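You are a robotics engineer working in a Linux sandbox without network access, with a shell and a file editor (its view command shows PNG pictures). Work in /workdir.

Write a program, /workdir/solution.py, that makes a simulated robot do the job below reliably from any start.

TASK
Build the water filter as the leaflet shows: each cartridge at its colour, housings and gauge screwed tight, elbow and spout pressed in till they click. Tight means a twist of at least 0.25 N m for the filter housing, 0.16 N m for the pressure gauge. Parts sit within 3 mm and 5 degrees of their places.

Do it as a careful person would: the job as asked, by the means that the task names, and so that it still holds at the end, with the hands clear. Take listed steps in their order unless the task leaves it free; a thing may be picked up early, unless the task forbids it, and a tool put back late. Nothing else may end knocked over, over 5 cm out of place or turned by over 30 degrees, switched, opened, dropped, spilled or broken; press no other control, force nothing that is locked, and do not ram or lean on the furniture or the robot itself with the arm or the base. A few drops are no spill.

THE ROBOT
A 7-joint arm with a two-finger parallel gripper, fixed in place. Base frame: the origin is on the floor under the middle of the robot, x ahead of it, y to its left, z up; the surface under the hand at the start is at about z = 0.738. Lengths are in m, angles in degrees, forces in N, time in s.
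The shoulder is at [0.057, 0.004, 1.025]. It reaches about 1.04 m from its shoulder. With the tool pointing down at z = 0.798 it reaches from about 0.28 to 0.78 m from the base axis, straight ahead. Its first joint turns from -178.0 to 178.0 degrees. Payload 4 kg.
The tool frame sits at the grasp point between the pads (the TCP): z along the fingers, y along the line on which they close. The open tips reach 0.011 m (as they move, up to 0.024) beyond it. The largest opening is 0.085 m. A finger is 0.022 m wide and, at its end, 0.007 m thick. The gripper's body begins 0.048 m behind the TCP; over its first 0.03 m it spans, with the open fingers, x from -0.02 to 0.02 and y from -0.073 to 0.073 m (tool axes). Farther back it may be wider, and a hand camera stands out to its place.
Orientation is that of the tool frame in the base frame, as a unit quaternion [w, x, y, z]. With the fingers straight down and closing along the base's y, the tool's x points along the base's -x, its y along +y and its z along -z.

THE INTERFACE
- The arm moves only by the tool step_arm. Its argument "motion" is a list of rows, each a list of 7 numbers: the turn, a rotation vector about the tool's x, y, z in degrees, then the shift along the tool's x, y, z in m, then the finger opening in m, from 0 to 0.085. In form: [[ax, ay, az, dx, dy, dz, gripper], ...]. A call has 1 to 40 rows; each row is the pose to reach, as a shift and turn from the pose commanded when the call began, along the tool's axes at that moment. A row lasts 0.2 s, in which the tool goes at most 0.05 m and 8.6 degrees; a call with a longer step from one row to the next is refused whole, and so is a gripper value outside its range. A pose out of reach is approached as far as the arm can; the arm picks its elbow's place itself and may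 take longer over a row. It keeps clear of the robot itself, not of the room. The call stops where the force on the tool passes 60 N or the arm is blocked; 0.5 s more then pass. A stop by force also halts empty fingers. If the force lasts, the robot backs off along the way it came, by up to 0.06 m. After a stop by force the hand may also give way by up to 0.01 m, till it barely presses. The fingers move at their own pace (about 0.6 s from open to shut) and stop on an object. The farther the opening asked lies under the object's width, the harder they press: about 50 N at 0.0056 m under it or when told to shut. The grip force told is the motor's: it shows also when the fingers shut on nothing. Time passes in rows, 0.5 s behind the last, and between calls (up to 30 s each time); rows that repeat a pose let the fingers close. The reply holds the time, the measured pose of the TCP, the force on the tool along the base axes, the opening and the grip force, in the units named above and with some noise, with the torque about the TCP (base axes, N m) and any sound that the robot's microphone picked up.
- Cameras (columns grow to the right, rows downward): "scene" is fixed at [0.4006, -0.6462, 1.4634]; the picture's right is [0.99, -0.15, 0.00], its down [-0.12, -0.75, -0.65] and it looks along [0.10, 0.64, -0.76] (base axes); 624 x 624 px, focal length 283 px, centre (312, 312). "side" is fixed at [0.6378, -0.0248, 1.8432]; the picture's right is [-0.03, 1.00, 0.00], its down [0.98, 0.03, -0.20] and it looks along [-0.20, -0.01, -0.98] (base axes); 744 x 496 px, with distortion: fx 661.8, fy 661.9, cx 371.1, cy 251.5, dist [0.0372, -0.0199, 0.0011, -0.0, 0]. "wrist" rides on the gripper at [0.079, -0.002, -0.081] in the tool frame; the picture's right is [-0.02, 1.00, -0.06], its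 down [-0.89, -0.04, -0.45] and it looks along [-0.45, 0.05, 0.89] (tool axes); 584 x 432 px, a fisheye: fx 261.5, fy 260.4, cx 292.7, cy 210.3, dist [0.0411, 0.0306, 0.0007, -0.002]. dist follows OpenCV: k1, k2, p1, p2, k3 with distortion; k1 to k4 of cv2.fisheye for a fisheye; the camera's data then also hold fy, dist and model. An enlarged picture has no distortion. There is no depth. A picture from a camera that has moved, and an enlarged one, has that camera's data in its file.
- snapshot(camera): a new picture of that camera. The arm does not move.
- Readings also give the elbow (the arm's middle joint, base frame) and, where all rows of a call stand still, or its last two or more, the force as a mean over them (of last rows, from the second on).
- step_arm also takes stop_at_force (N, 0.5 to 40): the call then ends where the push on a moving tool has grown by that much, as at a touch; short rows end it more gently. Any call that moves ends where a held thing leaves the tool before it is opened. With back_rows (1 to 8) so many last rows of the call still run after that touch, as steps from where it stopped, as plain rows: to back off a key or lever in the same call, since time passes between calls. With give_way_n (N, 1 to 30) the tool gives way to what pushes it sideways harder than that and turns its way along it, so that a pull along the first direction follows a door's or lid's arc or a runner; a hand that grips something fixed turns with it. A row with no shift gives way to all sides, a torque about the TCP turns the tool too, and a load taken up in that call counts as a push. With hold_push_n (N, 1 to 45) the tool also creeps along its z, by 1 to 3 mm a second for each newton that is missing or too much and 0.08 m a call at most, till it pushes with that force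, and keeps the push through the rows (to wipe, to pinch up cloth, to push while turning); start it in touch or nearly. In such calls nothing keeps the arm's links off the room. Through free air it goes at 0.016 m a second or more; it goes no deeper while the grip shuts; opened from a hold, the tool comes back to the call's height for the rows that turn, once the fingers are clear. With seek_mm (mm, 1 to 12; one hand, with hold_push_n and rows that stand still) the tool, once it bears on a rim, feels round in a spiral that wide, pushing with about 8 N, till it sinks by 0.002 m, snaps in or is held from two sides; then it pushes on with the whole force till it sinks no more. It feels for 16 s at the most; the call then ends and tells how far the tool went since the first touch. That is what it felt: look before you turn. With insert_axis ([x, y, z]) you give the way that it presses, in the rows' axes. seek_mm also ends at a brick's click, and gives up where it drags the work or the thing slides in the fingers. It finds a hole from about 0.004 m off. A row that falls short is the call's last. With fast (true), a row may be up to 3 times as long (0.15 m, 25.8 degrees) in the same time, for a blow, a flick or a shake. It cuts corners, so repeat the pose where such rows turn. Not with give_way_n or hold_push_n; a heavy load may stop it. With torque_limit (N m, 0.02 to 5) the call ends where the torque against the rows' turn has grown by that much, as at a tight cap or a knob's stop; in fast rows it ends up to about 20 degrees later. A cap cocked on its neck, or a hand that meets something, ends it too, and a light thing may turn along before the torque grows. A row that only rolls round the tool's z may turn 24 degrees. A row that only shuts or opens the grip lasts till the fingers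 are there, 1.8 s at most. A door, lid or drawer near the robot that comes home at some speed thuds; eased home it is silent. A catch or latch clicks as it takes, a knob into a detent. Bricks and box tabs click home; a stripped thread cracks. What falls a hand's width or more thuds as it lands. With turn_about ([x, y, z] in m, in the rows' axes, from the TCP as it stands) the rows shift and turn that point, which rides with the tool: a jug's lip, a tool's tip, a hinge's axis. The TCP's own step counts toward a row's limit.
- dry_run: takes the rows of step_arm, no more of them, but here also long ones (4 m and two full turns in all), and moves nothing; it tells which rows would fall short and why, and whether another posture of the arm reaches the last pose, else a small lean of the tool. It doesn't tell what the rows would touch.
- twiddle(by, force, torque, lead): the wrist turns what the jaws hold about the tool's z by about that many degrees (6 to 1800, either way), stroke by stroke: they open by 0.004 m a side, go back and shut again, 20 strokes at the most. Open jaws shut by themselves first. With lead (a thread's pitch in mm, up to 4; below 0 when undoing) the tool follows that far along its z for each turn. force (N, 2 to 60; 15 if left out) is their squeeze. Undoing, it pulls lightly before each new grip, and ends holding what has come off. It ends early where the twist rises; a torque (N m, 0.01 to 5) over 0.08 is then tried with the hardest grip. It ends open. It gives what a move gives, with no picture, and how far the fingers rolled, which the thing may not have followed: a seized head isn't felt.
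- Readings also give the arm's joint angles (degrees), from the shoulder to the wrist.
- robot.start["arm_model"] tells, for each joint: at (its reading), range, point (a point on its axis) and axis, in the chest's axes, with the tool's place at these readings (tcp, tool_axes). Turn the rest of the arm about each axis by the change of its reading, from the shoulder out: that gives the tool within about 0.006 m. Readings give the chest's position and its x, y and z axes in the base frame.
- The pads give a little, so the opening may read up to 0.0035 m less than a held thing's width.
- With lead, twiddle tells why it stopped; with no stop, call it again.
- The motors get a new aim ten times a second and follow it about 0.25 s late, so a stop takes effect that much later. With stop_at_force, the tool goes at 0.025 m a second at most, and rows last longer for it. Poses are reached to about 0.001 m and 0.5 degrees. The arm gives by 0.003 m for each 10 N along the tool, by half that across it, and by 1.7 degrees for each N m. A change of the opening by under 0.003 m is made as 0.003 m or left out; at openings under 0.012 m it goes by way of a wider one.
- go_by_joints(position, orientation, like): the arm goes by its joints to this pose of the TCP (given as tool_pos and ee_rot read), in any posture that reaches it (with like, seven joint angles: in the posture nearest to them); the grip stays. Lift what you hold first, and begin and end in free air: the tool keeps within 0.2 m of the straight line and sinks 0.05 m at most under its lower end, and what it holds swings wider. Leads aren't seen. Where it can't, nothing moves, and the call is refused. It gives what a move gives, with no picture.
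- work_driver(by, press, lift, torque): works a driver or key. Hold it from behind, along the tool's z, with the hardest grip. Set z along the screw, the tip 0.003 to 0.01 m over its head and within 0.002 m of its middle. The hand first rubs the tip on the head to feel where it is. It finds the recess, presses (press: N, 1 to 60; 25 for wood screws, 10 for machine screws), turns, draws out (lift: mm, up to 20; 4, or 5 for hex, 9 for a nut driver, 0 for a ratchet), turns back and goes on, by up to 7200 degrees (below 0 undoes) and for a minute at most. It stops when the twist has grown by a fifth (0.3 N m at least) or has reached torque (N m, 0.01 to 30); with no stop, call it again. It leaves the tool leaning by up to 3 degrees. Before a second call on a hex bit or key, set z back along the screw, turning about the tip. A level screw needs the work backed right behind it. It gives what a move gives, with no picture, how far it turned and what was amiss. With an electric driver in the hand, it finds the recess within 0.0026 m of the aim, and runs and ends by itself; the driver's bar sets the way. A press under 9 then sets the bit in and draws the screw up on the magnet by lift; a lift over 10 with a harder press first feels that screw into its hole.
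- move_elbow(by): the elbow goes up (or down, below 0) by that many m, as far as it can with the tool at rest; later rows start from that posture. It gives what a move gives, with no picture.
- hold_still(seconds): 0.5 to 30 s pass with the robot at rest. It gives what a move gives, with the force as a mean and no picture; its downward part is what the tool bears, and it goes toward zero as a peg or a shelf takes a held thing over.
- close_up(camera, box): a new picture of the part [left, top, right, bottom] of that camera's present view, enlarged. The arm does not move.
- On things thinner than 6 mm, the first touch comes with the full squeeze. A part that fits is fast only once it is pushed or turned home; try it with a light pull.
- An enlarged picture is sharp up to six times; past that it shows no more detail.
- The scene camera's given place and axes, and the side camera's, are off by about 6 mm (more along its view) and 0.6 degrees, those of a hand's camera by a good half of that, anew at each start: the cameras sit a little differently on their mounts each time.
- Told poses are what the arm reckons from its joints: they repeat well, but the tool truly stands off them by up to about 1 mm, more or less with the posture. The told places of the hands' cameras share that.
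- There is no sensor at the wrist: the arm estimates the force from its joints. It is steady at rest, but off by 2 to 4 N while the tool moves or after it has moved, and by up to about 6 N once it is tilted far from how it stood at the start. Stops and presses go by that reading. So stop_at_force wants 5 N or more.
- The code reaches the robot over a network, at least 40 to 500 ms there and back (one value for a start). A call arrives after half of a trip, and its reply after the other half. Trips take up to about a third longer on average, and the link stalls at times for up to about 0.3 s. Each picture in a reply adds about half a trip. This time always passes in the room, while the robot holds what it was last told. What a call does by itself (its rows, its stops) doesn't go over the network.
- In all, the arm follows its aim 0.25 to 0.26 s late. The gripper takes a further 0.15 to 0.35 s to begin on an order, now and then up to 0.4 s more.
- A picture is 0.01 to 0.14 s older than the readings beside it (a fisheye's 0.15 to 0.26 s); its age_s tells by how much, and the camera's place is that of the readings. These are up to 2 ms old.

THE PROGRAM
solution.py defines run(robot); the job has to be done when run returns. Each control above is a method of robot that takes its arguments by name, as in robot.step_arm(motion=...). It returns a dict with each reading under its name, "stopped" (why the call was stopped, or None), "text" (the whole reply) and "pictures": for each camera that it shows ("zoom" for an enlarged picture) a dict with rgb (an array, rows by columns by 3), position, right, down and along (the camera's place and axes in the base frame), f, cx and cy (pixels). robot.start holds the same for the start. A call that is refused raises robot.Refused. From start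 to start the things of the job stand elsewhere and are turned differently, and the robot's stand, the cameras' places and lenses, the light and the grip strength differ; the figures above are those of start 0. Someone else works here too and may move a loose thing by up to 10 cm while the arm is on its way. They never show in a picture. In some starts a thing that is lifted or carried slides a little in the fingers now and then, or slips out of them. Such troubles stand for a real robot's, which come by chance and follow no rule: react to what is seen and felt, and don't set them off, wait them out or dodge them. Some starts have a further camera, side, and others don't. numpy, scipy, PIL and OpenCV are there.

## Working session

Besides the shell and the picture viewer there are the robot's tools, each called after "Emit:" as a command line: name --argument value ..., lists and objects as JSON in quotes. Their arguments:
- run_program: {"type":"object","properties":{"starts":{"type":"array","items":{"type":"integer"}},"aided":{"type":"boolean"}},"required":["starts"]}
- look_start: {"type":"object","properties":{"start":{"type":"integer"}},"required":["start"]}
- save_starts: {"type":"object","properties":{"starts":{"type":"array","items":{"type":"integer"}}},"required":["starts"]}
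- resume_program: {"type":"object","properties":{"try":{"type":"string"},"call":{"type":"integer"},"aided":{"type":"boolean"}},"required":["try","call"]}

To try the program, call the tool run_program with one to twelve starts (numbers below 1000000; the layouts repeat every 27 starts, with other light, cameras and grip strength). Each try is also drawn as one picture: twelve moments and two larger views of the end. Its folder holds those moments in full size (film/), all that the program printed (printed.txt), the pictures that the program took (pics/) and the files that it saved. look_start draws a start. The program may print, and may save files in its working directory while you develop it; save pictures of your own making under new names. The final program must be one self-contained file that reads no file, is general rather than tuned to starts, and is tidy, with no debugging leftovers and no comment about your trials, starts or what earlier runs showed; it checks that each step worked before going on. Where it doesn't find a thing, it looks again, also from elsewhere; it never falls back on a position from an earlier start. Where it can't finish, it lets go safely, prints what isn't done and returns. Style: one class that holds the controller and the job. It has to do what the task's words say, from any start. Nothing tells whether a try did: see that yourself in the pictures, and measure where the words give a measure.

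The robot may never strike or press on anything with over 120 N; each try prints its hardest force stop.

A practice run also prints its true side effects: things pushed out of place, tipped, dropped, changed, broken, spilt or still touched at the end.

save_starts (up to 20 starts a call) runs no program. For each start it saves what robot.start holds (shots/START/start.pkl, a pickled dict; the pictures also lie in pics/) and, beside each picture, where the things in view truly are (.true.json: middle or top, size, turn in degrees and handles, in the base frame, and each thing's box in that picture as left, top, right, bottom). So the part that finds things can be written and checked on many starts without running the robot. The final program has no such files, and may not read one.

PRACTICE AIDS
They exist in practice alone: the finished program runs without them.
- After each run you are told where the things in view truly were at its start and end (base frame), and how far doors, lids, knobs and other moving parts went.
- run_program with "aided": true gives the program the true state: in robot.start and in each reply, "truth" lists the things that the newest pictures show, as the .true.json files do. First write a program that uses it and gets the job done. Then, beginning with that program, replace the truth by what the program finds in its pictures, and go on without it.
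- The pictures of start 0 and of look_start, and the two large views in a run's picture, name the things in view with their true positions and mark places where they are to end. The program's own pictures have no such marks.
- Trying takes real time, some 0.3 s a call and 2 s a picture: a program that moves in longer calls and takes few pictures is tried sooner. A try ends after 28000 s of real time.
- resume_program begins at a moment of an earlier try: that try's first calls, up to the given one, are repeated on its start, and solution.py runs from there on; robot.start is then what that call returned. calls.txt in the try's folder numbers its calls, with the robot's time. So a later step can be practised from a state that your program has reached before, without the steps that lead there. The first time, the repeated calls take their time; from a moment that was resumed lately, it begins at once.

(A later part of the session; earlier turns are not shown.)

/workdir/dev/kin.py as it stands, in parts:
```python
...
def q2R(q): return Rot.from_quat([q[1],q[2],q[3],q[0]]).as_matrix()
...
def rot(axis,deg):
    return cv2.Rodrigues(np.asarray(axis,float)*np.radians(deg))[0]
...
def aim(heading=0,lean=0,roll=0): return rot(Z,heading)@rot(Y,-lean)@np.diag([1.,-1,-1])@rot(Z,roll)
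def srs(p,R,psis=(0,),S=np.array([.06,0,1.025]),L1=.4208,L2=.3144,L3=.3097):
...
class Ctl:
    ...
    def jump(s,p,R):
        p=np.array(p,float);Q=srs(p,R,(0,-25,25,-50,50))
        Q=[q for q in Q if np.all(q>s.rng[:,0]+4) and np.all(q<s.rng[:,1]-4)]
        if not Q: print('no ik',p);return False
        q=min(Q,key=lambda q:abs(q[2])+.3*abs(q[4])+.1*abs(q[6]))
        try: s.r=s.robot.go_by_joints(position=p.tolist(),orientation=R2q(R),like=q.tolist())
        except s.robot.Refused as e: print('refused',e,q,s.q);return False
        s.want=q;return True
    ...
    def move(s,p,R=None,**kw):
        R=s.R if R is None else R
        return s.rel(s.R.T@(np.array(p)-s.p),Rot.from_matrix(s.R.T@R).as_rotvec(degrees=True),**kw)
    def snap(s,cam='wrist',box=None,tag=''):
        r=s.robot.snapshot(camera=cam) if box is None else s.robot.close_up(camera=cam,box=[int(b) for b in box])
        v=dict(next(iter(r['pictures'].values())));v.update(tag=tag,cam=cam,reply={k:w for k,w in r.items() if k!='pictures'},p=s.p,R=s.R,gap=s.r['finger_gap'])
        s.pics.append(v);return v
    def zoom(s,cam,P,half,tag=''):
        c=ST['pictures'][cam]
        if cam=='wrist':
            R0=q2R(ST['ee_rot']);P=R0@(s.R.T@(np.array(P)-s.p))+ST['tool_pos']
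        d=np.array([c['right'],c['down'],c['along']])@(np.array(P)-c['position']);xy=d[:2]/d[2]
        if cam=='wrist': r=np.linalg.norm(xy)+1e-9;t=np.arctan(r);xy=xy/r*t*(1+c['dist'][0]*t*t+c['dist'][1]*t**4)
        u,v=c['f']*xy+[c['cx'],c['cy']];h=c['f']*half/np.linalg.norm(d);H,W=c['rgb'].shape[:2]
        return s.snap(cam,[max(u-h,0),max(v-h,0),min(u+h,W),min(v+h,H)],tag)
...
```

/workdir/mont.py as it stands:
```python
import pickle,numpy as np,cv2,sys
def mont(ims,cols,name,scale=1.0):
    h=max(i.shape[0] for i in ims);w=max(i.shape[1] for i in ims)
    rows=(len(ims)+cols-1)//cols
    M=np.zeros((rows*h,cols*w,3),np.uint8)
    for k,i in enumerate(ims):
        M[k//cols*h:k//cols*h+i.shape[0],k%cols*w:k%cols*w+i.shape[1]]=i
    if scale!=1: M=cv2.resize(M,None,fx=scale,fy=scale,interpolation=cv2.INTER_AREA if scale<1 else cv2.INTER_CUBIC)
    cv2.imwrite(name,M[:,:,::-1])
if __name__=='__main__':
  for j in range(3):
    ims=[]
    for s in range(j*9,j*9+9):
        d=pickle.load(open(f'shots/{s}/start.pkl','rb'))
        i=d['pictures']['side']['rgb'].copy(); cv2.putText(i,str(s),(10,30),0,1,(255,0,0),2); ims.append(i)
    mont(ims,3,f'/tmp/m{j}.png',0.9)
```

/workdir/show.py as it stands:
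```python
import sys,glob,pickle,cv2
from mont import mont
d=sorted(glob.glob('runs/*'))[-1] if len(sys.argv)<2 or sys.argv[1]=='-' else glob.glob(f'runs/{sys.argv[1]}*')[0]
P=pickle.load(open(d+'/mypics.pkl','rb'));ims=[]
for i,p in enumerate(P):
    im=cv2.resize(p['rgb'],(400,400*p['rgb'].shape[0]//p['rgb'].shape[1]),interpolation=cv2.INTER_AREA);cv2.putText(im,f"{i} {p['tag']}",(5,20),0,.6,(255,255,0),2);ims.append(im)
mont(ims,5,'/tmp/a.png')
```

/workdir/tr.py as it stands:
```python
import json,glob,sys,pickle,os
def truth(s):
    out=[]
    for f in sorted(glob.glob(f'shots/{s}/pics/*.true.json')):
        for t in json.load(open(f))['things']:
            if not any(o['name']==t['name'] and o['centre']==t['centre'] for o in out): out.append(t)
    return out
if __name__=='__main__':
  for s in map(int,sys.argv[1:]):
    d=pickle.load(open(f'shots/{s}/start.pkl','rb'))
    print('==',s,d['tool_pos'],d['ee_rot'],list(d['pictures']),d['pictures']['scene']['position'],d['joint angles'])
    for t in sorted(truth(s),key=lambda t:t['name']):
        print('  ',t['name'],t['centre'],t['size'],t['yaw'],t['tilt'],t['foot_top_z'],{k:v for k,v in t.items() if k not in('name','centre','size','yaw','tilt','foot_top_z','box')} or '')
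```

Emit:
resume_program --try "014_start0" --call 56 --aided true

```text
start 0: the program ran to its end; ended at 147 s after 23 calls; force stops 0; side effects: none; picture: runs/015_start0/film.png
truly, at the start (base frame, m): filter base middle [0.476, 0.026, 0.767], turned -20.0 degrees; sealing ring middle [0.348, 0.266, 0.757], turned 108.0 degrees; white cartridge middle [0.389, -0.271, 0.787], turned -59.0 degrees; sealing ring middle [0.436, 0.247, 0.757], turned 91.0 degrees; black cartridge middle [0.66, 0.372, 0.787], turned -175.0 degrees; sealing ring middle [0.526, 0.233, 0.757], turned 61.0 degrees; orange cartridge middle [0.645, 0.305, 0.787], turned 153.0 degrees; filter housing middle [0.412, 0.338, 0.802], turned -134.0 degrees; filter housing middle [0.484, -0.216, 0.765], turned -129.0 degrees; filter housing middle [0.644, -0.232, 0.765], turned -108.0 degrees; pressure gauge middle [0.495, -0.392, 0.757], turned -14.0 degrees; inlet elbow middle [0.481, -0.473, 0.745], turned 135.0 degrees; swan-neck spout middle [0.591, -0.371, 0.823], turned -2.0 degrees; fitting block middle [0.508, -0.339, 0.751], turned -92.0 degrees; leaflet middle [0.804, 0.086, 0.871], turned -88.0 degrees; seal rest middle [0.436, 0.249, 0.746], turned -100.0 degrees
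truly, at the end (base frame, m): filter base middle [0.476, 0.027, 0.767], turned -20.0 degrees; sealing ring middle [0.348, 0.266, 0.757], turned 108.0 degrees; white cartridge middle [0.389, -0.271, 0.787], turned -59.0 degrees; sealing ring middle [0.436, 0.247, 0.757], turned 91.0 degrees; black cartridge middle [0.66, 0.372, 0.787], turned -175.0 degrees; sealing ring middle [0.526, 0.233, 0.757], turned 61.0 degrees; orange cartridge middle [0.645, 0.305, 0.787], turned 153.0 degrees; filter housing middle [0.412, 0.338, 0.802], turned -134.0 degrees; filter housing middle [0.484, -0.216, 0.765], turned -129.0 degrees; filter housing middle [0.644, -0.232, 0.765], turned -108.0 degrees; pressure gauge middle [0.495, -0.392, 0.757], turned -14.0 degrees; inlet elbow middle [0.332, 0.033, 0.795], turned -19.0 degrees; swan-neck spout middle [0.57, -0.082, 0.85], turned -19.0 degrees; seal rest middle [0.436, 0.249, 0.746], turned -100.0 degrees; fitting block middle [0.508, -0.339, 0.751], turned -92.0 degrees
push 121.4 [0.3426, 0.0287, 0.8195] F [-5.04, -2.55, 37.06] T [-0.11, 0.63, 0.01] g 0.0176 49.8 
push 122.7 [0.3426, 0.0288, 0.8195] F [-5.42, -2.96, 39.98] T [-0.13, 0.61, 0.01] g 0.0176 50.0 
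push 124.0 [0.3428, 0.0287, 0.8191] F [-5.9, -3.59, 41.35] T [-0.11, 0.49, 0.01] g 0.0176 49.7 
push 125.4 [0.343, 0.0286, 0.8187] F [-6.1, -3.53, 41.84] T [-0.12, 0.5, 0.0] g 0.0176 49.7 
push 126.7 [0.3424, 0.0284, 0.8176] F [-7.15, -3.66, 41.92] T [-0.07, 0.31, 0.03] g 0.0176 49.6 {'heard': 'snap'}
  pic 0 pressed [0.332, 0.032, 0.795] -19.0 0 [0.773, 0.818]
back 129.9 [0.3425, 0.0283, 0.8176] F [-2.52, -0.42, 6.7] T [-0.13, 0.2, 0.02] g 0.0176 50.2 
pull 131.2 [0.3425, 0.0283, 0.8176] F [-2.04, -0.02, 3.69] T [-0.13, 0.19, 0.02] g 0.0176 50.2 
pull 132.6 [0.3426, 0.0283, 0.8176] F [-0.62, -0.34, 1.89] T [-0.09, 0.12, 0.19] g 0.0176 49.7 
pull 134.7 [0.3426, 0.0283, 0.8175] F [0.94, 0.0, 1.66] T [-0.08, 0.19, 0.1] g 0.0176 49.7 
pull 136.0 [0.3428, 0.028, 0.8181] F [1.44, -0.5, -0.4] T [-0.06, 0.21, 0.03] g 0.0176 50.1 
pull 137.3 [0.3432, 0.0281, 0.8191] F [1.15, -0.03, -0.05] T [-0.14, 0.17, 0.11] g 0.0176 49.7 
pull 138.6 [0.3434, 0.0291, 0.8205] F [1.41, -0.62, -1.12] T [-0.05, 0.16, 0.03] g 0.0176 49.8 
pull 139.9 [0.3435, 0.0291, 0.821] F [0.78, -0.25, -1.18] T [-0.05, 0.12, 0.02] g 0.0176 49.4 
  pic 2 pulled [0.333, 0.033, 0.799] -19.0 1 [0.777, 0.821]
  pic 3 pulled [0.476, 0.027, 0.769] -20.0 1 [0.738, 0.8]
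  pic 5 left [0.332, 0.033, 0.795] -19.0 0 [0.773, 0.818]
```

```bash
cd /workdir && cut -c1-200 $(ls -d runs/* | tail -1)/printed.txt | head -4; python3 show.py
```

```text
push 121.4 [0.3426, 0.0287, 0.8195] F [-5.04, -2.55, 37.06] T [-0.11, 0.63, 0.01] g 0.0176 49.8 
push 122.7 [0.3426, 0.0288, 0.8195] F [-5.42, -2.96, 39.98] T [-0.13, 0.61, 0.01] g 0.0176 50.0 
push 124.0 [0.3428, 0.0287, 0.8191] F [-5.9, -3.59, 41.35] T [-0.11, 0.49, 0.01] g 0.0176 49.7 
push 125.4 [0.343, 0.0286, 0.8187] F [-6.1, -3.53, 41.84] T [-0.12, 0.5, 0.0] g 0.0176 49.7 
```

View /tmp/a.png

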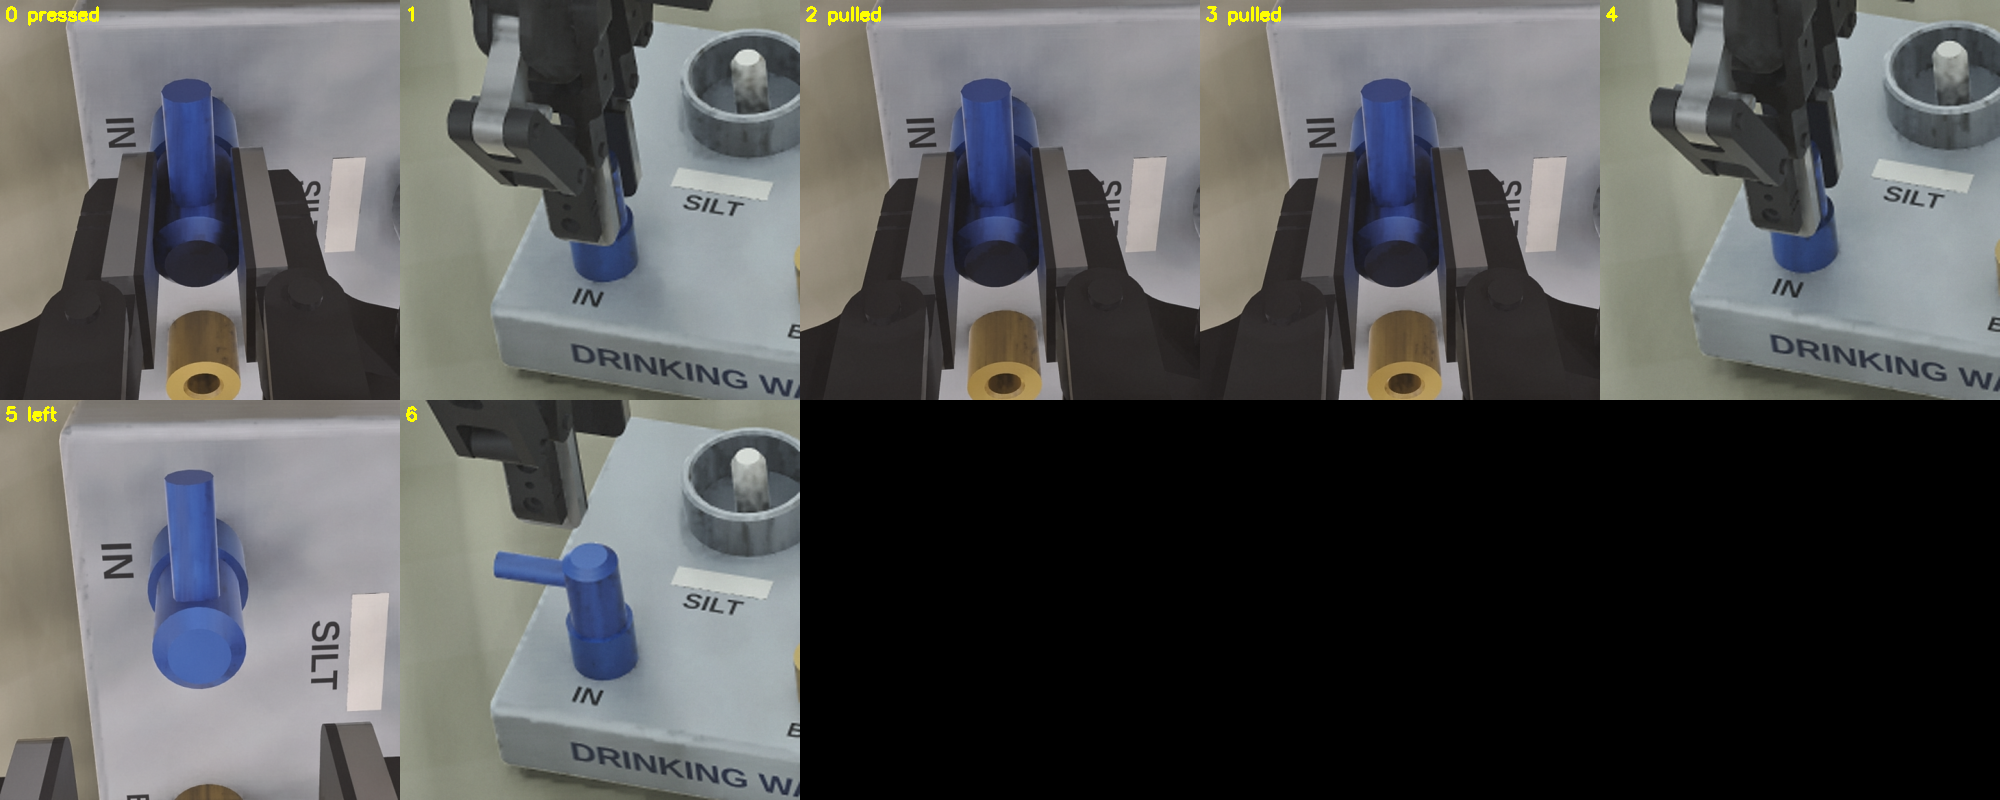

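```bash
cd /workdir
cat > dev/e11.py <<'E'
def run(robot):
    c=Ctl(robot);st=robot.start;w=st['pictures']['wrist'];R0=q2R(st['ee_rot']);cam=R0.T@(w['position']-st['tool_pos'])
    globals()['ST']=st;T=list(st['truth'])
    def ok(p,R): return any(np.all(q>c.rng[:,0]+[4,4,4,15,4,4,4]) and np.all(q<c.rng[:,1]-4) for q in srs(p,R,(0,)))
    def look(P,az,off,roll,dist):
        for o in (off,off+10,off+20):
            A=aim(az,o,roll);R=A@rot(Y,10);p=P-dist*A[:,2]-R@cam
            if ok(p,R) and p[2]>.95 and (p[0]<.66 or p[2]>1.05 or abs(p[1])>.42): return c.jump(p,R)
        if dist<.5: return look(P,az,off,roll,dist+.06)
    try:
        c.move([.4,0,1.15]);c.jump([.4,0,1.15],aim(0))
        for rad,lean,hs in ((.36,25,(-45,-15,15,45)),(.53,5,(32,0,-32)),(.70,15,(-40,-20,0,20,40))):
            for h in hs:
                R=aim(h,lean);c.jump(np.array([.06,0,1.19])+rot(Z,h)@X*rad-R@cam,R);v=c.snap(tag='survey')
                T+=[t for t in v['reply']['truth'] if not any(o['name']==t['name'] and np.linalg.norm(np.subtract(o['centre'],t['centre']))<.005 for o in T)]
        az=lambda P:np.degrees(np.arctan2(P[1],P[0]-.06))
        P=np.array([t for t in T if 'base' in t['name']][0]['centre'])
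        for a,o,r in ((0,25,0),(70,20,-20),(0,15,160),(-70,20,20)):
            if look(P,az(P)+a,o,r,.4): c.zoom('wrist',P,.19,'base')
        ring=0
        for t in sorted(T,key=lambda t:az(t['centre'])):
            n=t['name'];P=np.array(t['centre'])
            if any(k in n for k in('base','block','rest','leaflet')): continue
            if 'ring' in n:
                ring+=1
                if ring>1: continue
            for a in(-50,50):
                if look(P,az(P)+a,25,a,.34): c.zoom('wrist',P,.06 if max(t['size'])<.07 else .1,n)['want']=t
    finally:
        for v in c.pics: v['rgb']=cv2.imencode('.png',v['rgb'])[1]
        pickle.dump((c.pics,T,{k:v for k,v in st.items() if k!='pictures'},w),open('data.pkl','wb'))
E
cat dev/kin.py dev/e11.py > solution.py; df -h /workdir | tail -1; free -g
```

```text
/dev/vda        252G  1.9G   80G   3% /
               total        used        free      shared  buff/cache   available
Mem:               3           0           3           0           0           3
Swap:              0           0           0
```

Emit:
run_program --starts '[1,2,3,8,13,17]' --aided true

```text
start 1: the program ran to its end; ended at 234 s after 78 calls; force stops 0; side effects: none; picture: runs/016_start1/film.png
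truly, at the start (base frame, m): filter base middle [0.535, 0.104, 0.77], turned 28.0 degrees; sealing ring middle [0.339, 0.303, 0.758], turned 102.0 degrees; white cartridge middle [0.478, 0.562, 0.792], turned -19.0 degrees; sealing ring middle [0.431, 0.323, 0.758], turned 101.0 degrees; black cartridge middle [0.384, 0.475, 0.792], turned -91.0 degrees; sealing ring middle [0.528, 0.34, 0.758], turned 102.0 degrees; orange cartridge middle [0.393, 0.414, 0.792], turned 167.0 degrees; filter housing middle [0.375, -0.147, 0.768], turned -166.0 degrees; filter housing middle [0.509, -0.099, 0.768], turned -111.0 degrees; filter housing middle [0.675, -0.095, 0.768], turned 160.0 degrees; pressure gauge middle [0.562, -0.36, 0.76], turned -114.0 degrees; inlet elbow middle [0.482, -0.261, 0.747], turned -113.0 degrees; swan-neck spout middle [0.682, -0.305, 0.83], turned -12.0 degrees; seal rest middle [0.431, 0.323, 0.748], turned -79.0 degrees
truly, at the end (base frame, m): filter base middle [0.535, 0.104, 0.77], turned 28.0 degrees; sealing ring middle [0.339, 0.303, 0.758], turned 102.0 degrees; white cartridge middle [0.478, 0.562, 0.792], turned -19.0 degrees; sealing ring middle [0.431, 0.323, 0.758], turned 101.0 degrees; black cartridge middle [0.384, 0.475, 0.792], turned -91.0 degrees; sealing ring middle [0.528, 0.34, 0.758], turned 102.0 degrees; orange cartridge middle [0.393, 0.414, 0.792], turned 167.0 degrees; filter housing middle [0.375, -0.147, 0.768], turned -166.0 degrees; filter housing middle [0.509, -0.099, 0.768], turned -111.0 degrees; filter housing middle [0.675, -0.095, 0.768], turned 160.0 degrees; pressure gauge middle [0.562, -0.36, 0.76], turned -114.0 degrees; inlet elbow middle [0.482, -0.261, 0.747], turned -113.0 degrees;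 swan-neck spout middle [0.682, -0.305, 0.83], turned -12.0 degrees; seal rest middle [0.431, 0.323, 0.748], turned -79.0 degrees
refused it found no way there; nothing moved [-4.40351912e+01 -1.53763701e+01 -6.50494533e-15  1.17349231e+02
  5.10325411e-01  5.30313429e+01 -1.18133217e+00] [-4.1  3.8 -4.4 83.6  0.4 92.7 -0.1]

start 2: the program ran to its end; ended at 214 s after 78 calls; force stops 0; side effects: none; picture: runs/016_start2/film.png
truly, at the start (base frame, m): filter base middle [0.499, 0.12, 0.77], turned -8.0 degrees; sealing ring middle [0.433, 0.255, 0.76], turned 107.0 degrees; white cartridge middle [0.667, 0.394, 0.79], turned 97.0 degrees; sealing ring middle [0.506, 0.285, 0.76], turned 109.0 degrees; black cartridge middle [0.435, 0.439, 0.79], turned -152.0 degrees; sealing ring middle [0.592, 0.321, 0.76], turned 107.0 degrees; orange cartridge middle [0.737, 0.375, 0.79], turned 38.0 degrees; filter housing middle [0.376, -0.043, 0.768], turned -69.0 degrees; filter housing middle [0.505, -0.07, 0.768], turned 118.0 degrees; filter housing middle [0.681, -0.097, 0.768], turned -57.0 degrees; pressure gauge middle [0.463, -0.219, 0.76], turned -8.0 degrees; inlet elbow middle [0.341, -0.188, 0.748], turned 106.0 degrees; swan-neck spout middle [0.537, -0.326, 0.825], turned -13.0 degrees; seal rest middle [0.511, 0.288, 0.75], turned -69.0 degrees; fitting block middle [0.464, -0.279, 0.754], turned -103.0 degrees
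truly, at the end (base frame, m): filter base middle [0.499, 0.12, 0.77], turned -8.0 degrees; sealing ring middle [0.433, 0.255, 0.76], turned 107.0 degrees; white cartridge middle [0.667, 0.394, 0.79], turned 97.0 degrees; sealing ring middle [0.506, 0.285, 0.76], turned 109.0 degrees; black cartridge middle [0.435, 0.439, 0.79], turned -152.0 degrees; sealing ring middle [0.592, 0.321, 0.76], turned 107.0 degrees; orange cartridge middle [0.737, 0.375, 0.79], turned 38.0 degrees; filter housing middle [0.376, -0.043, 0.768], turned -69.0 degrees; filter housing middle [0.505, -0.07, 0.768], turned 118.0 degrees; filter housing middle [0.681, -0.097, 0.768], turned -57.0 degrees; pressure gauge middle [0.463, -0.219, 0.76], turned -8.0 degrees; inlet elbow middle [0.341, -0.188, 0.748], turned 106.0 degrees; swan-neck spout middle [0.537, -0.326, 0.825], turned -13.0 degrees; seal rest middle [0.511, 0.288, 0.75], turned -69.0 degrees
refused it found no way there; nothing moved [-4.45430307e+01 -1.64498039e+01 -4.35580620e-15  1.18705095e+02
  2.42629104e-01  5.27456540e+01 -5.61033570e-01] [-7.6  3.9 -8.1 83.4  0.5 92.8 -0.2]

start 3: the program ran to its end; ended at 212 s after 78 calls; force stops 0; side effects: none; picture: runs/016_start3/film.png
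truly, at the start (base frame, m): filter base middle [0.487, 0.219, 0.768], turned 140.0 degrees; sealing ring middle [0.357, 0.471, 0.754], turned -89.0 degrees; white cartridge middle [0.47, 0.585, 0.79], turned -81.0 degrees; sealing ring middle [0.447, 0.472, 0.754], turned 117.0 degrees; black cartridge middle [0.641, 0.568, 0.79], turned -19.0 degrees; sealing ring middle [0.531, 0.479, 0.754], turned 86.0 degrees; orange cartridge middle [0.36, 0.577, 0.79], turned 178.0 degrees; filter housing middle [0.491, -0.008, 0.766], turned 112.0 degrees; filter housing middle [0.647, 0.018, 0.766], turned 89.0 degrees; filter housing middle [0.899, 0.052, 0.766], turned 24.0 degrees; pressure gauge middle [0.598, -0.202, 0.757], turned -173.0 degrees; inlet elbow middle [0.53, -0.222, 0.744], turned 69.0 degrees; swan-neck spout middle [0.689, -0.158, 0.83], turned 6.0 degrees; seal rest middle [0.445, 0.473, 0.744], turned -88.0 degrees
truly, at the end (base frame, m): filter base middle [0.487, 0.219, 0.768], turned 140.0 degrees; sealing ring middle [0.357, 0.471, 0.754], turned -89.0 degrees; white cartridge middle [0.47, 0.585, 0.79], turned -81.0 degrees; sealing ring middle [0.447, 0.472, 0.754], turned 117.0 degrees; black cartridge middle [0.641, 0.568, 0.79], turned -19.0 degrees; sealing ring middle [0.531, 0.479, 0.754], turned 86.0 degrees; orange cartridge middle [0.36, 0.577, 0.79], turned 178.0 degrees; filter housing middle [0.491, -0.008, 0.766], turned 112.0 degrees; filter housing middle [0.647, 0.018, 0.766], turned 89.0 degrees; filter housing middle [0.899, 0.052, 0.766], turned 24.0 degrees; pressure gauge middle [0.598, -0.202, 0.757], turned -173.0 degrees; inlet elbow middle [0.53, -0.222, 0.744], turned 69.0 degrees; swan-neck spout middle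 [0.689, -0.158, 0.83], turned 6.0 degrees; seal rest middle [0.445, 0.473, 0.744], turned -88.0 degrees
refused it found no way there; nothing moved [-4.36547123e+01 -1.64498005e+01  9.43162981e-15  1.19261071e+02
  7.19516052e-01  5.21969667e+01 -1.66032580e+00] [-7.9  3.8 -8.3 83.5  0.5 92.8 -0.4]

start 8: the program ran to its end; ended at 219 s after 78 calls; force stops 0; side effects: none; picture: runs/016_start8/film.png
truly, at the start (base frame, m): filter base middle [0.561, 0.225, 0.772], turned 0.0 degrees; sealing ring middle [0.4, 0.461, 0.76], turned 92.0 degrees; white cartridge middle [0.452, 0.002, 0.792], turned -46.0 degrees; sealing ring middle [0.498, 0.463, 0.76], turned 91.0 degrees; black cartridge middle [0.524, 0.56, 0.792], turned 60.0 degrees; sealing ring middle [0.587, 0.463, 0.76], turned -85.0 degrees; orange cartridge middle [0.581, 0.526, 0.792], turned -175.0 degrees; filter housing middle [0.359, 0.538, 0.808], turned -126.0 degrees; filter housing middle [0.57, 0.033, 0.77], turned 149.0 degrees; filter housing middle [0.713, 0.02, 0.77], turned 148.0 degrees; pressure gauge middle [0.644, -0.162, 0.756], turned 155.0 degrees; inlet elbow middle [0.514, -0.252, 0.749], turned 107.0 degrees; swan-neck spout middle [0.681, -0.137, 0.829], turned 11.0 degrees; seal rest middle [0.498, 0.463, 0.75], turned -90.0 degrees
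truly, at the end (base frame, m): filter base middle [0.561, 0.225, 0.772], turned 0.0 degrees; sealing ring middle [0.4, 0.461, 0.76], turned 92.0 degrees; white cartridge middle [0.452, 0.002, 0.792], turned -46.0 degrees; sealing ring middle [0.498, 0.463, 0.76], turned 91.0 degrees; black cartridge middle [0.524, 0.56, 0.792], turned 60.0 degrees; sealing ring middle [0.587, 0.463, 0.76], turned -85.0 degrees; orange cartridge middle [0.581, 0.526, 0.792], turned -175.0 degrees; filter housing middle [0.359, 0.538, 0.808], turned -126.0 degrees; filter housing middle [0.57, 0.033, 0.77], turned 149.0 degrees; filter housing middle [0.713, 0.02, 0.77], turned 148.0 degrees; pressure gauge middle [0.644, -0.162, 0.756], turned 155.0 degrees; inlet elbow middle [0.514, -0.252, 0.749], turned 107.0 degrees; swan-neck spout middle [0.681, -0.137, 0.829], turned 11.0 degrees; seal rest middle [0.498, 0.463, 0.75], turned -90.0 degrees

start 13: the program ran to its end; ended at 216 s after 82 calls; force stops 0; side effects: none; picture: runs/016_start13/film.png
truly, at the start (base frame, m): filter base middle [0.564, 0.079, 0.765], turned -4.0 degrees; sealing ring middle [0.572, 0.259, 0.754], turned 80.0 degrees; white cartridge middle [0.414, -0.224, 0.785], turned 119.0 degrees; sealing ring middle [0.663, 0.247, 0.754], turned 97.0 degrees; black cartridge middle [0.504, 0.278, 0.785], turned 142.0 degrees; sealing ring middle [0.753, 0.228, 0.754], turned 80.0 degrees; orange cartridge middle [0.573, 0.364, 0.785], turned -62.0 degrees; filter housing middle [0.404, -0.115, 0.763], turned 17.0 degrees; filter housing middle [0.701, 0.397, 0.8], turned -90.0 degrees; filter housing middle [0.654, -0.152, 0.763], turned 126.0 degrees; pressure gauge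 middle [0.493, -0.321, 0.769], turned 150.0 degrees; inlet elbow middle [0.388, -0.303, 0.743], turned 144.0 degrees; swan-neck spout middle [0.581, -0.333, 0.821], turned 13.0 degrees; seal rest middle [0.666, 0.243, 0.744], turned -100.0 degrees
truly, at the end (base frame, m): filter base middle [0.564, 0.079, 0.765], turned -4.0 degrees; sealing ring middle [0.572, 0.259, 0.754], turned 80.0 degrees; white cartridge middle [0.414, -0.224, 0.785], turned 119.0 degrees; sealing ring middle [0.663, 0.247, 0.754], turned 97.0 degrees; black cartridge middle [0.504, 0.278, 0.785], turned 142.0 degrees; sealing ring middle [0.753, 0.228, 0.754], turned 80.0 degrees; orange cartridge middle [0.573, 0.364, 0.785], turned -62.0 degrees; filter housing middle [0.404, -0.115, 0.763], turned 17.0 degrees; filter housing middle [0.701, 0.397, 0.8], turned -90.0 degrees; filter housing middle [0.654, -0.152, 0.763], turned 126.0 degrees; pressure gauge middle [0.493, -0.321, 0.769], turned 150.0 degrees; inlet elbow middle [0.388, -0.303, 0.743], turned 144.0 degrees; swan-neck spout middle [0.581, -0.333, 0.821], turned 13.0 degrees; seal rest middle [0.666, 0.243, 0.744], turned -100.0 degrees
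refused it found no way there; nothing moved [-4.61990833e+01 -1.56636029e+01  2.99191356e-15  1.18892788e+02
 -6.45010175e-01  5.17773851e+01  1.48585702e+00] [-8.1  3.8 -8.6 83.5  0.6 92.7 -0.5]
refused it found no way there; nothing moved [-1.61990833e+01 -1.56636029e+01 -2.39864408e-15  1.18892788e+02
 -6.45010175e-01  5.17773851e+01  1.48585702e+00] [-8.1  3.8 -8.6 83.5  0.6 92.7 -0.5]

start 17: the program ran to its end; ended at 209 s after 76 calls; force stops 0; side effects: none; picture: runs/016_start17/film.png
truly, at the start (base frame, m): filter base middle [0.365, 0.374, 0.761], turned 6.0 degrees; sealing ring middle [0.207, 0.53, 0.752], turned 145.0 degrees; white cartridge middle [0.207, 0.665, 0.78], turned -26.0 degrees; sealing ring middle [0.277, 0.579, 0.752], turned 123.0 degrees; black cartridge middle [0.114, 0.49, 0.78], turned -51.0 degrees; sealing ring middle [0.355, 0.632, 0.752], turned 108.0 degrees; orange cartridge middle [0.317, 0.717, 0.78], turned 115.0 degrees; filter housing middle [0.394, 0.081, 0.759], turned 116.0 degrees; filter housing middle [0.521, 0.129, 0.759], turned -117.0 degrees; filter housing middle [0.615, 0.191, 0.759], turned 110.0 degrees; pressure gauge middle [0.553, 0.063, 0.751], turned 72.0 degrees; inlet elbow middle [0.529, -0.056, 0.74], turned -44.0 degrees; swan-neck spout middle [0.679, 0.051, 0.816], turned 35.0 degrees; leaflet middle [0.68, 0.48, 0.865], turned -47.0 degrees; seal rest middle [0.279, 0.579, 0.741], turned -55.0 degrees
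truly, at the end (base frame, m): filter base middle [0.365, 0.374, 0.761], turned 6.0 degrees; sealing ring middle [0.207, 0.53, 0.752], turned 145.0 degrees; white cartridge middle [0.207, 0.665, 0.78], turned -26.0 degrees; sealing ring middle [0.277, 0.579, 0.752], turned 123.0 degrees; black cartridge middle [0.114, 0.49, 0.78], turned -51.0 degrees; sealing ring middle [0.355, 0.632, 0.752], turned 108.0 degrees; orange cartridge middle [0.317, 0.717, 0.78], turned 115.0 degrees; filter housing middle [0.394, 0.081, 0.759], turned 116.0 degrees; filter housing middle [0.521, 0.129, 0.759], turned -117.0 degrees; filter housing middle [0.615, 0.191, 0.759], turned 110.0 degrees; pressure gauge middle [0.553, 0.063, 0.751], turned 72.0 degrees; inlet elbow middle [0.529, -0.056, 0.74], turned -44.0 degrees; swan-neck spout middle [0.679, 0.051, 0.816], turned 35.0 degrees; seal rest middle [0.279, 0.579, 0.741], turned -55.0 degrees
refused it found no way there; nothing moved [-4.41721984e+01 -1.61349369e+01 -4.75994144e-15  1.19433489e+02
  4.45749055e-01  5.17045819e+01 -1.02649371e+00] [-4.5  3.9 -4.9 83.4  0.5 92.9 -0.4]
refused it found no way there; nothing moved [ 1.00192116e+02  2.56642236e+01  3.22967019e-15  9.57639064e+01
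  3.83181625e+01  4.70984856e+01 -4.47564633e+01] [ 50.4  34.6  -1.8  79.7 -32.5  50.7  34.4]
refused it found no way there; nothing moved [ 1.21028918e+02  6.29228721e+00  2.17363717e-14  1.23903696e+02
  4.31662254e+01  4.82721766e+01 -6.46727858e+01] [ 53.9  25.3  -2.2  96.  -36.9  46.4  43.1]
```

```bash
cd /workdir; ls -la runs/*/data.pkl
```

```text
-rw-r--r-- 1 agent agent 17551276 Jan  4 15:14 runs/016_start1/data.pkl
-rw-r--r-- 1 agent agent 15161733 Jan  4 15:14 runs/016_start13/data.pkl
-rw-r--r-- 1 agent agent 14440912 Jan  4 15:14 runs/016_start17/data.pkl
-rw-r--r-- 1 agent agent 14554388 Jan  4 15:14 runs/016_start2/data.pkl
-rw-r--r-- 1 agent agent 16907906 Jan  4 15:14 runs/016_start3/data.pkl
-rw-r--r-- 1 agent agent 19399164 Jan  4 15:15 runs/016_start8/data.pkl
```

```bash
cd /workdir && cat > data.py <<'E'
import pickle,glob,cv2
def load(s):
    P,T,st,w=pickle.load(open(sorted(glob.glob(f'/workdir/runs/*_start{s}/data.pkl'))[-1],'rb'))
    for v in P: v['rgb']=cv2.imdecode(v['rgb'],1)
    st['pictures']={'wrist':w}
    return P,T,st
E
python3 -c "
from data import *
from mont import mont
ims=[pickle.load(open(f'shots/{s}/start.pkl','rb'))['pictures']['scene']['rgb'] for s in (1,8,13,17)]
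mont(ims,4,'/tmp/b.png',.8)
P,T,st=load(3);mont([v['rgb'] for v in P if v['tag']=='survey'],4,'/tmp/a.png',.85)
"
```

```text
(no output)
```

View /tmp/b.png

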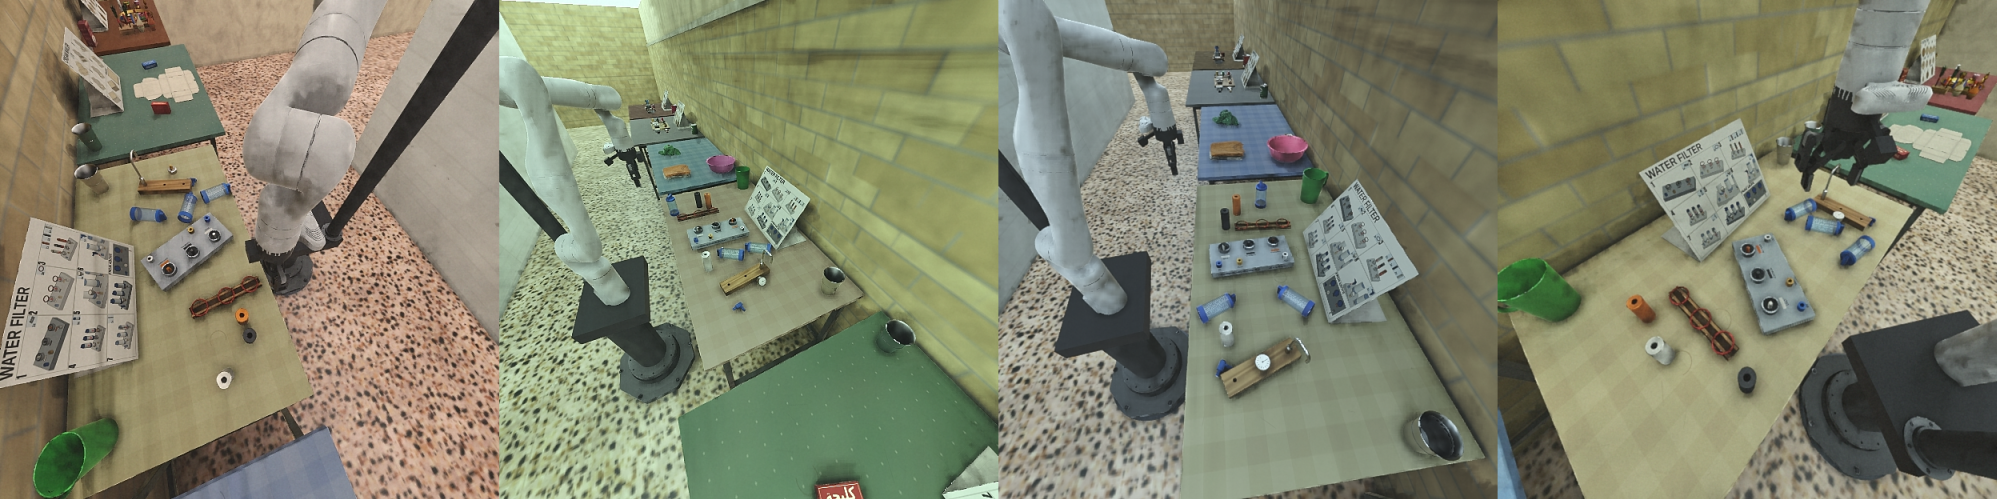

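View /tmp/a.png

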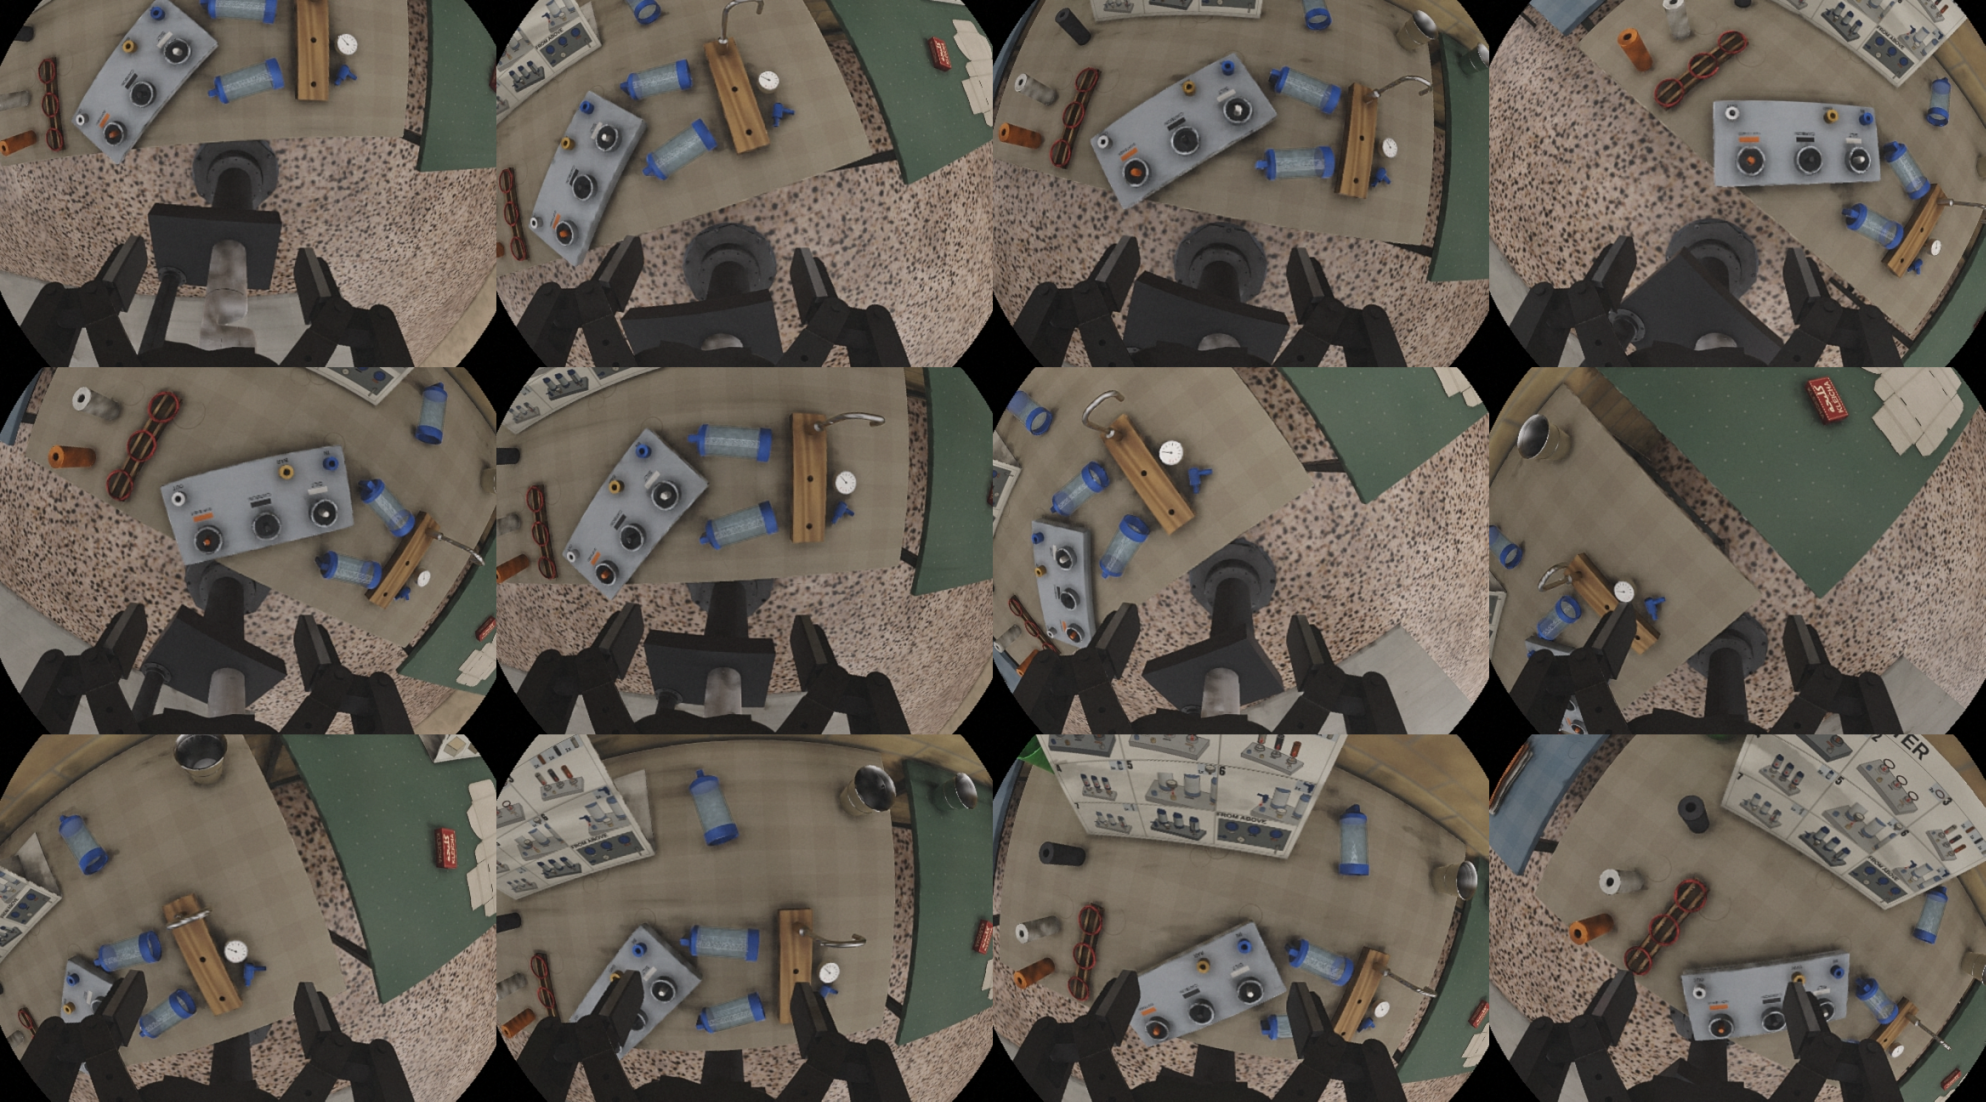

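```bash
cd /workdir && python3 - <<'E'
from tr import truth
import numpy as np,pickle
az=lambda P:np.degrees(np.arctan2(P[1],P[0]-.06));ra=lambda P:np.hypot(P[1],P[0]-.06)
for s in range(0,30):
    T=[t for t in truth(s) if 'leaf' not in t['name']];d=pickle.load(open(f'shots/{s}/start.pkl','rb'))
    b=[t['centre'] for t in T if 'base' in t['name']][0];A=[az(t['centre'])-az(b) for t in T];R=[ra(t['centre']) for t in T]
    print(s,'base %.0f %.2f'%(az(b),ra(b)),'rel %.0f..%.0f'%(min(A),max(A)),'r %.2f..%.2f'%(min(R),max(R)),d['pictures']['scene']['position'].round(2),d['pictures']['side']['position'].round(2),np.round(d['tool_pos'],2),len(T))
E
```

```text
0 base 4 0.42 rel -52..40 r 0.39..0.71 [ 0.4  -0.65  1.46] [ 0.64 -0.02  1.84] [ 0.48 -0.05  1.04] 15
1 base 12 0.49 rel -48..43 r 0.35..0.70 [0.4  0.5  1.47] [ 0.26 -0.17  1.83] [0.3  0.35 1.02] 14
2 base 15 0.46 rel -50..34 r 0.32..0.77 [0.05 0.5  1.31] [ 0.33 -0.11  1.78] [0.48 0.05 1.05] 15
3 base 27 0.48 rel -52..35 r 0.43..0.84 [ 0.4  -0.5   1.47] [0.32 0.09 1.89] [0.18 0.43 1.03] 14
4 base 27 0.48 rel -48..37 r 0.32..0.80 [ 0.22 -0.65  1.46] [0.18 0.32 1.77] [0.48 0.09 1.09] 14
5 base 10 0.57 rel -47..41 r 0.30..0.84 [ 0.4  -0.65  1.33] [0.61 0.03 1.87] [0.46 0.02 1.08] 14
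6 base 14 0.59 rel -40..37 r 0.45..0.78 [ 0.22 -0.65  1.47] [0.36 0.37 1.79] [0.42 0.29 1.02] 14
7 base 14 0.48 rel -53..40 r 0.30..0.80 [ 0.4  -0.65  1.47] [0.64 0.09 2.23] [0.42 0.25 1.07] 14
8 base 24 0.55 rel -53..37 r 0.39..0.74 [ 0.4  -0.65  1.47] [0.33 0.08 1.83] [0.25 0.39 1.05] 14
9 base 12 0.45 rel -52..34 r 0.34..0.87 [0.05 0.5  1.46] [0.39 0.4  1.84] [ 0.48 -0.26  1.03] 14
10 base 27 0.53 rel -50..32 r 0.40..0.85 [ 0.4  -0.65  1.47] [0.35 0.2  1.86] [0.42 0.18 1.01] 15
11 base 9 0.49 rel -54..36 r 0.35..0.76 [ 0.4  -0.5   1.47] [0.6  0.03 1.83] [0.31 0.34 1.04] 14
12 base 8 0.40 rel -46..36 r 0.40..0.76 [ 0.05 -0.5   1.46] [ 0.39 -0.26  1.77] [ 0.53 -0.12  1.01] 14
13 base 9 0.51 rel -52..26 r 0.36..0.75 [ 0.4  -0.5   1.46] [0.35 0.07 1.79] [0.34 0.36 1.01] 14
14 base 21 0.47 rel -53..36 r 0.35..0.73 [0.4  0.65 1.47] [0.09 0.34 2.1 ] [ 0.46 -0.04  1.05] 14
15 base 29 0.42 rel -52..27 r 0.39..0.83 [ 0.22 -0.65  1.46] [0.46 0.21 1.83] [0.36 0.29 1.03] 14
16 base 10 0.55 rel -54..37 r 0.37..0.80 [0.4 0.5 1.3] [0.37 0.39 1.79] [ 0.46 -0.29  1.02] 14
17 base 51 0.48 rel -58..33 r 0.34..0.76 [0.05 0.5  1.3 ] [0.02 0.07 2.08] [0.37 0.28 1.06] 14
18 base 29 0.49 rel -66..38 r 0.29..0.75 [ 0.4  -0.65  1.31] [0.68 0.42 1.81] [0.38 0.32 1.04] 14
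19 base 19 0.52 rel -55..28 r 0.35..0.73 [ 0.05 -0.65  1.31] [0.17 0.29 1.75] [ 0.45 -0.1   1.07] 14
20 base 17 0.49 rel -52..38 r 0.37..0.74 [0.4  0.5  1.31] [0.31 0.1  1.88] [0.51 0.   1.  ] 14
21 base 11 0.43 rel -50..40 r 0.38..0.75 [ 0.22 -0.65  1.46] [ 0.25 -0.03  1.81] [0.38 0.3  1.07] 14
22 base 7 0.53 rel -46..34 r 0.39..0.79 [0.05 0.5  1.47] [0.23 0.12 1.84] [ 0.46 -0.3   1.06] 14
23 base 7 0.47 rel -44..34 r 0.43..0.76 [ 0.22 -0.65  1.46] [0.26 0.04 2.14] [0.45 0.09 1.06] 14
24 base 20 0.58 rel -45..41 r 0.37..0.82 [ 0.4  -0.5   1.47] [ 0.18 -0.06  2.23] [0.5  0.21 0.99] 15
25 base 1 0.45 rel -48..37 r 0.44..0.75 [ 0.05 -0.5   1.46] [0.3  0.26 1.78] [ 0.45 -0.24  0.99] 14
26 base 18 0.55 rel -51..44 r 0.33..0.76 [ 0.4  -0.65  1.47] [0.3  0.23 1.82] [0.37 0.28 1.02] 14
27 base 4 0.42 rel -52..40 r 0.39..0.71 [0.4  0.5  1.46] [0.13 0.17 2.14] [ 0.49 -0.16  1.05] 14
28 base 12 0.49 rel -48..43 r 0.35..0.70 [ 0.05 -0.5   1.47] [ 0.26 -0.14  1.84] [0.43 0.27 1.08] 14
29 base 15 0.46 rel -50..34 r 0.32..0.77 [ 0.05 -0.5   1.47] [0.31 0.34 1.74] [ 0.54 -0.14  1.  ] 14
```

```bash
cd /workdir
python3 - <<'E'
s=open('/workdir/dev/e11.py').read()
s=s.replace("        for rad,lean,hs in ((.36,25,(-45,-15,15,45)),(.53,5,(32,0,-32)),(.70,15,(-40,-20,0,20,40))):",
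"        B=[t for t in T if 'base' in t['name']][0]['centre'];a0=np.degrees(np.arctan2(B[1],B[0]-.06))\n        for rad,lean,hs in ((.55,15,(35,0,-35)),(.70,22,a0+np.array((-45,-25,-5,15,35))),(.42,15,a0+np.array((40,10,-20,-50)))):")
s=s.replace("    finally:","""        c.jump([.45,0,1.15],aim(0));S=st['pictures']['scene']['position'];sg=np.sign(S[1])
        c.jump([.5,sg*.2,1.25],aim(sg*80,90));c.snap(tag='mast')
        for P in (S,S-[0,0,.1]): print(S,robot.dry_run(motion=[[0,0,0,*map(float,c.R.T@(P-c.p)),.085]])['text'][:200])
    finally:""")
open('/workdir/dev/e11.py','w').write(s)
E
cat dev/kin.py dev/e11.py > solution.py
```

```text
(no output)
```

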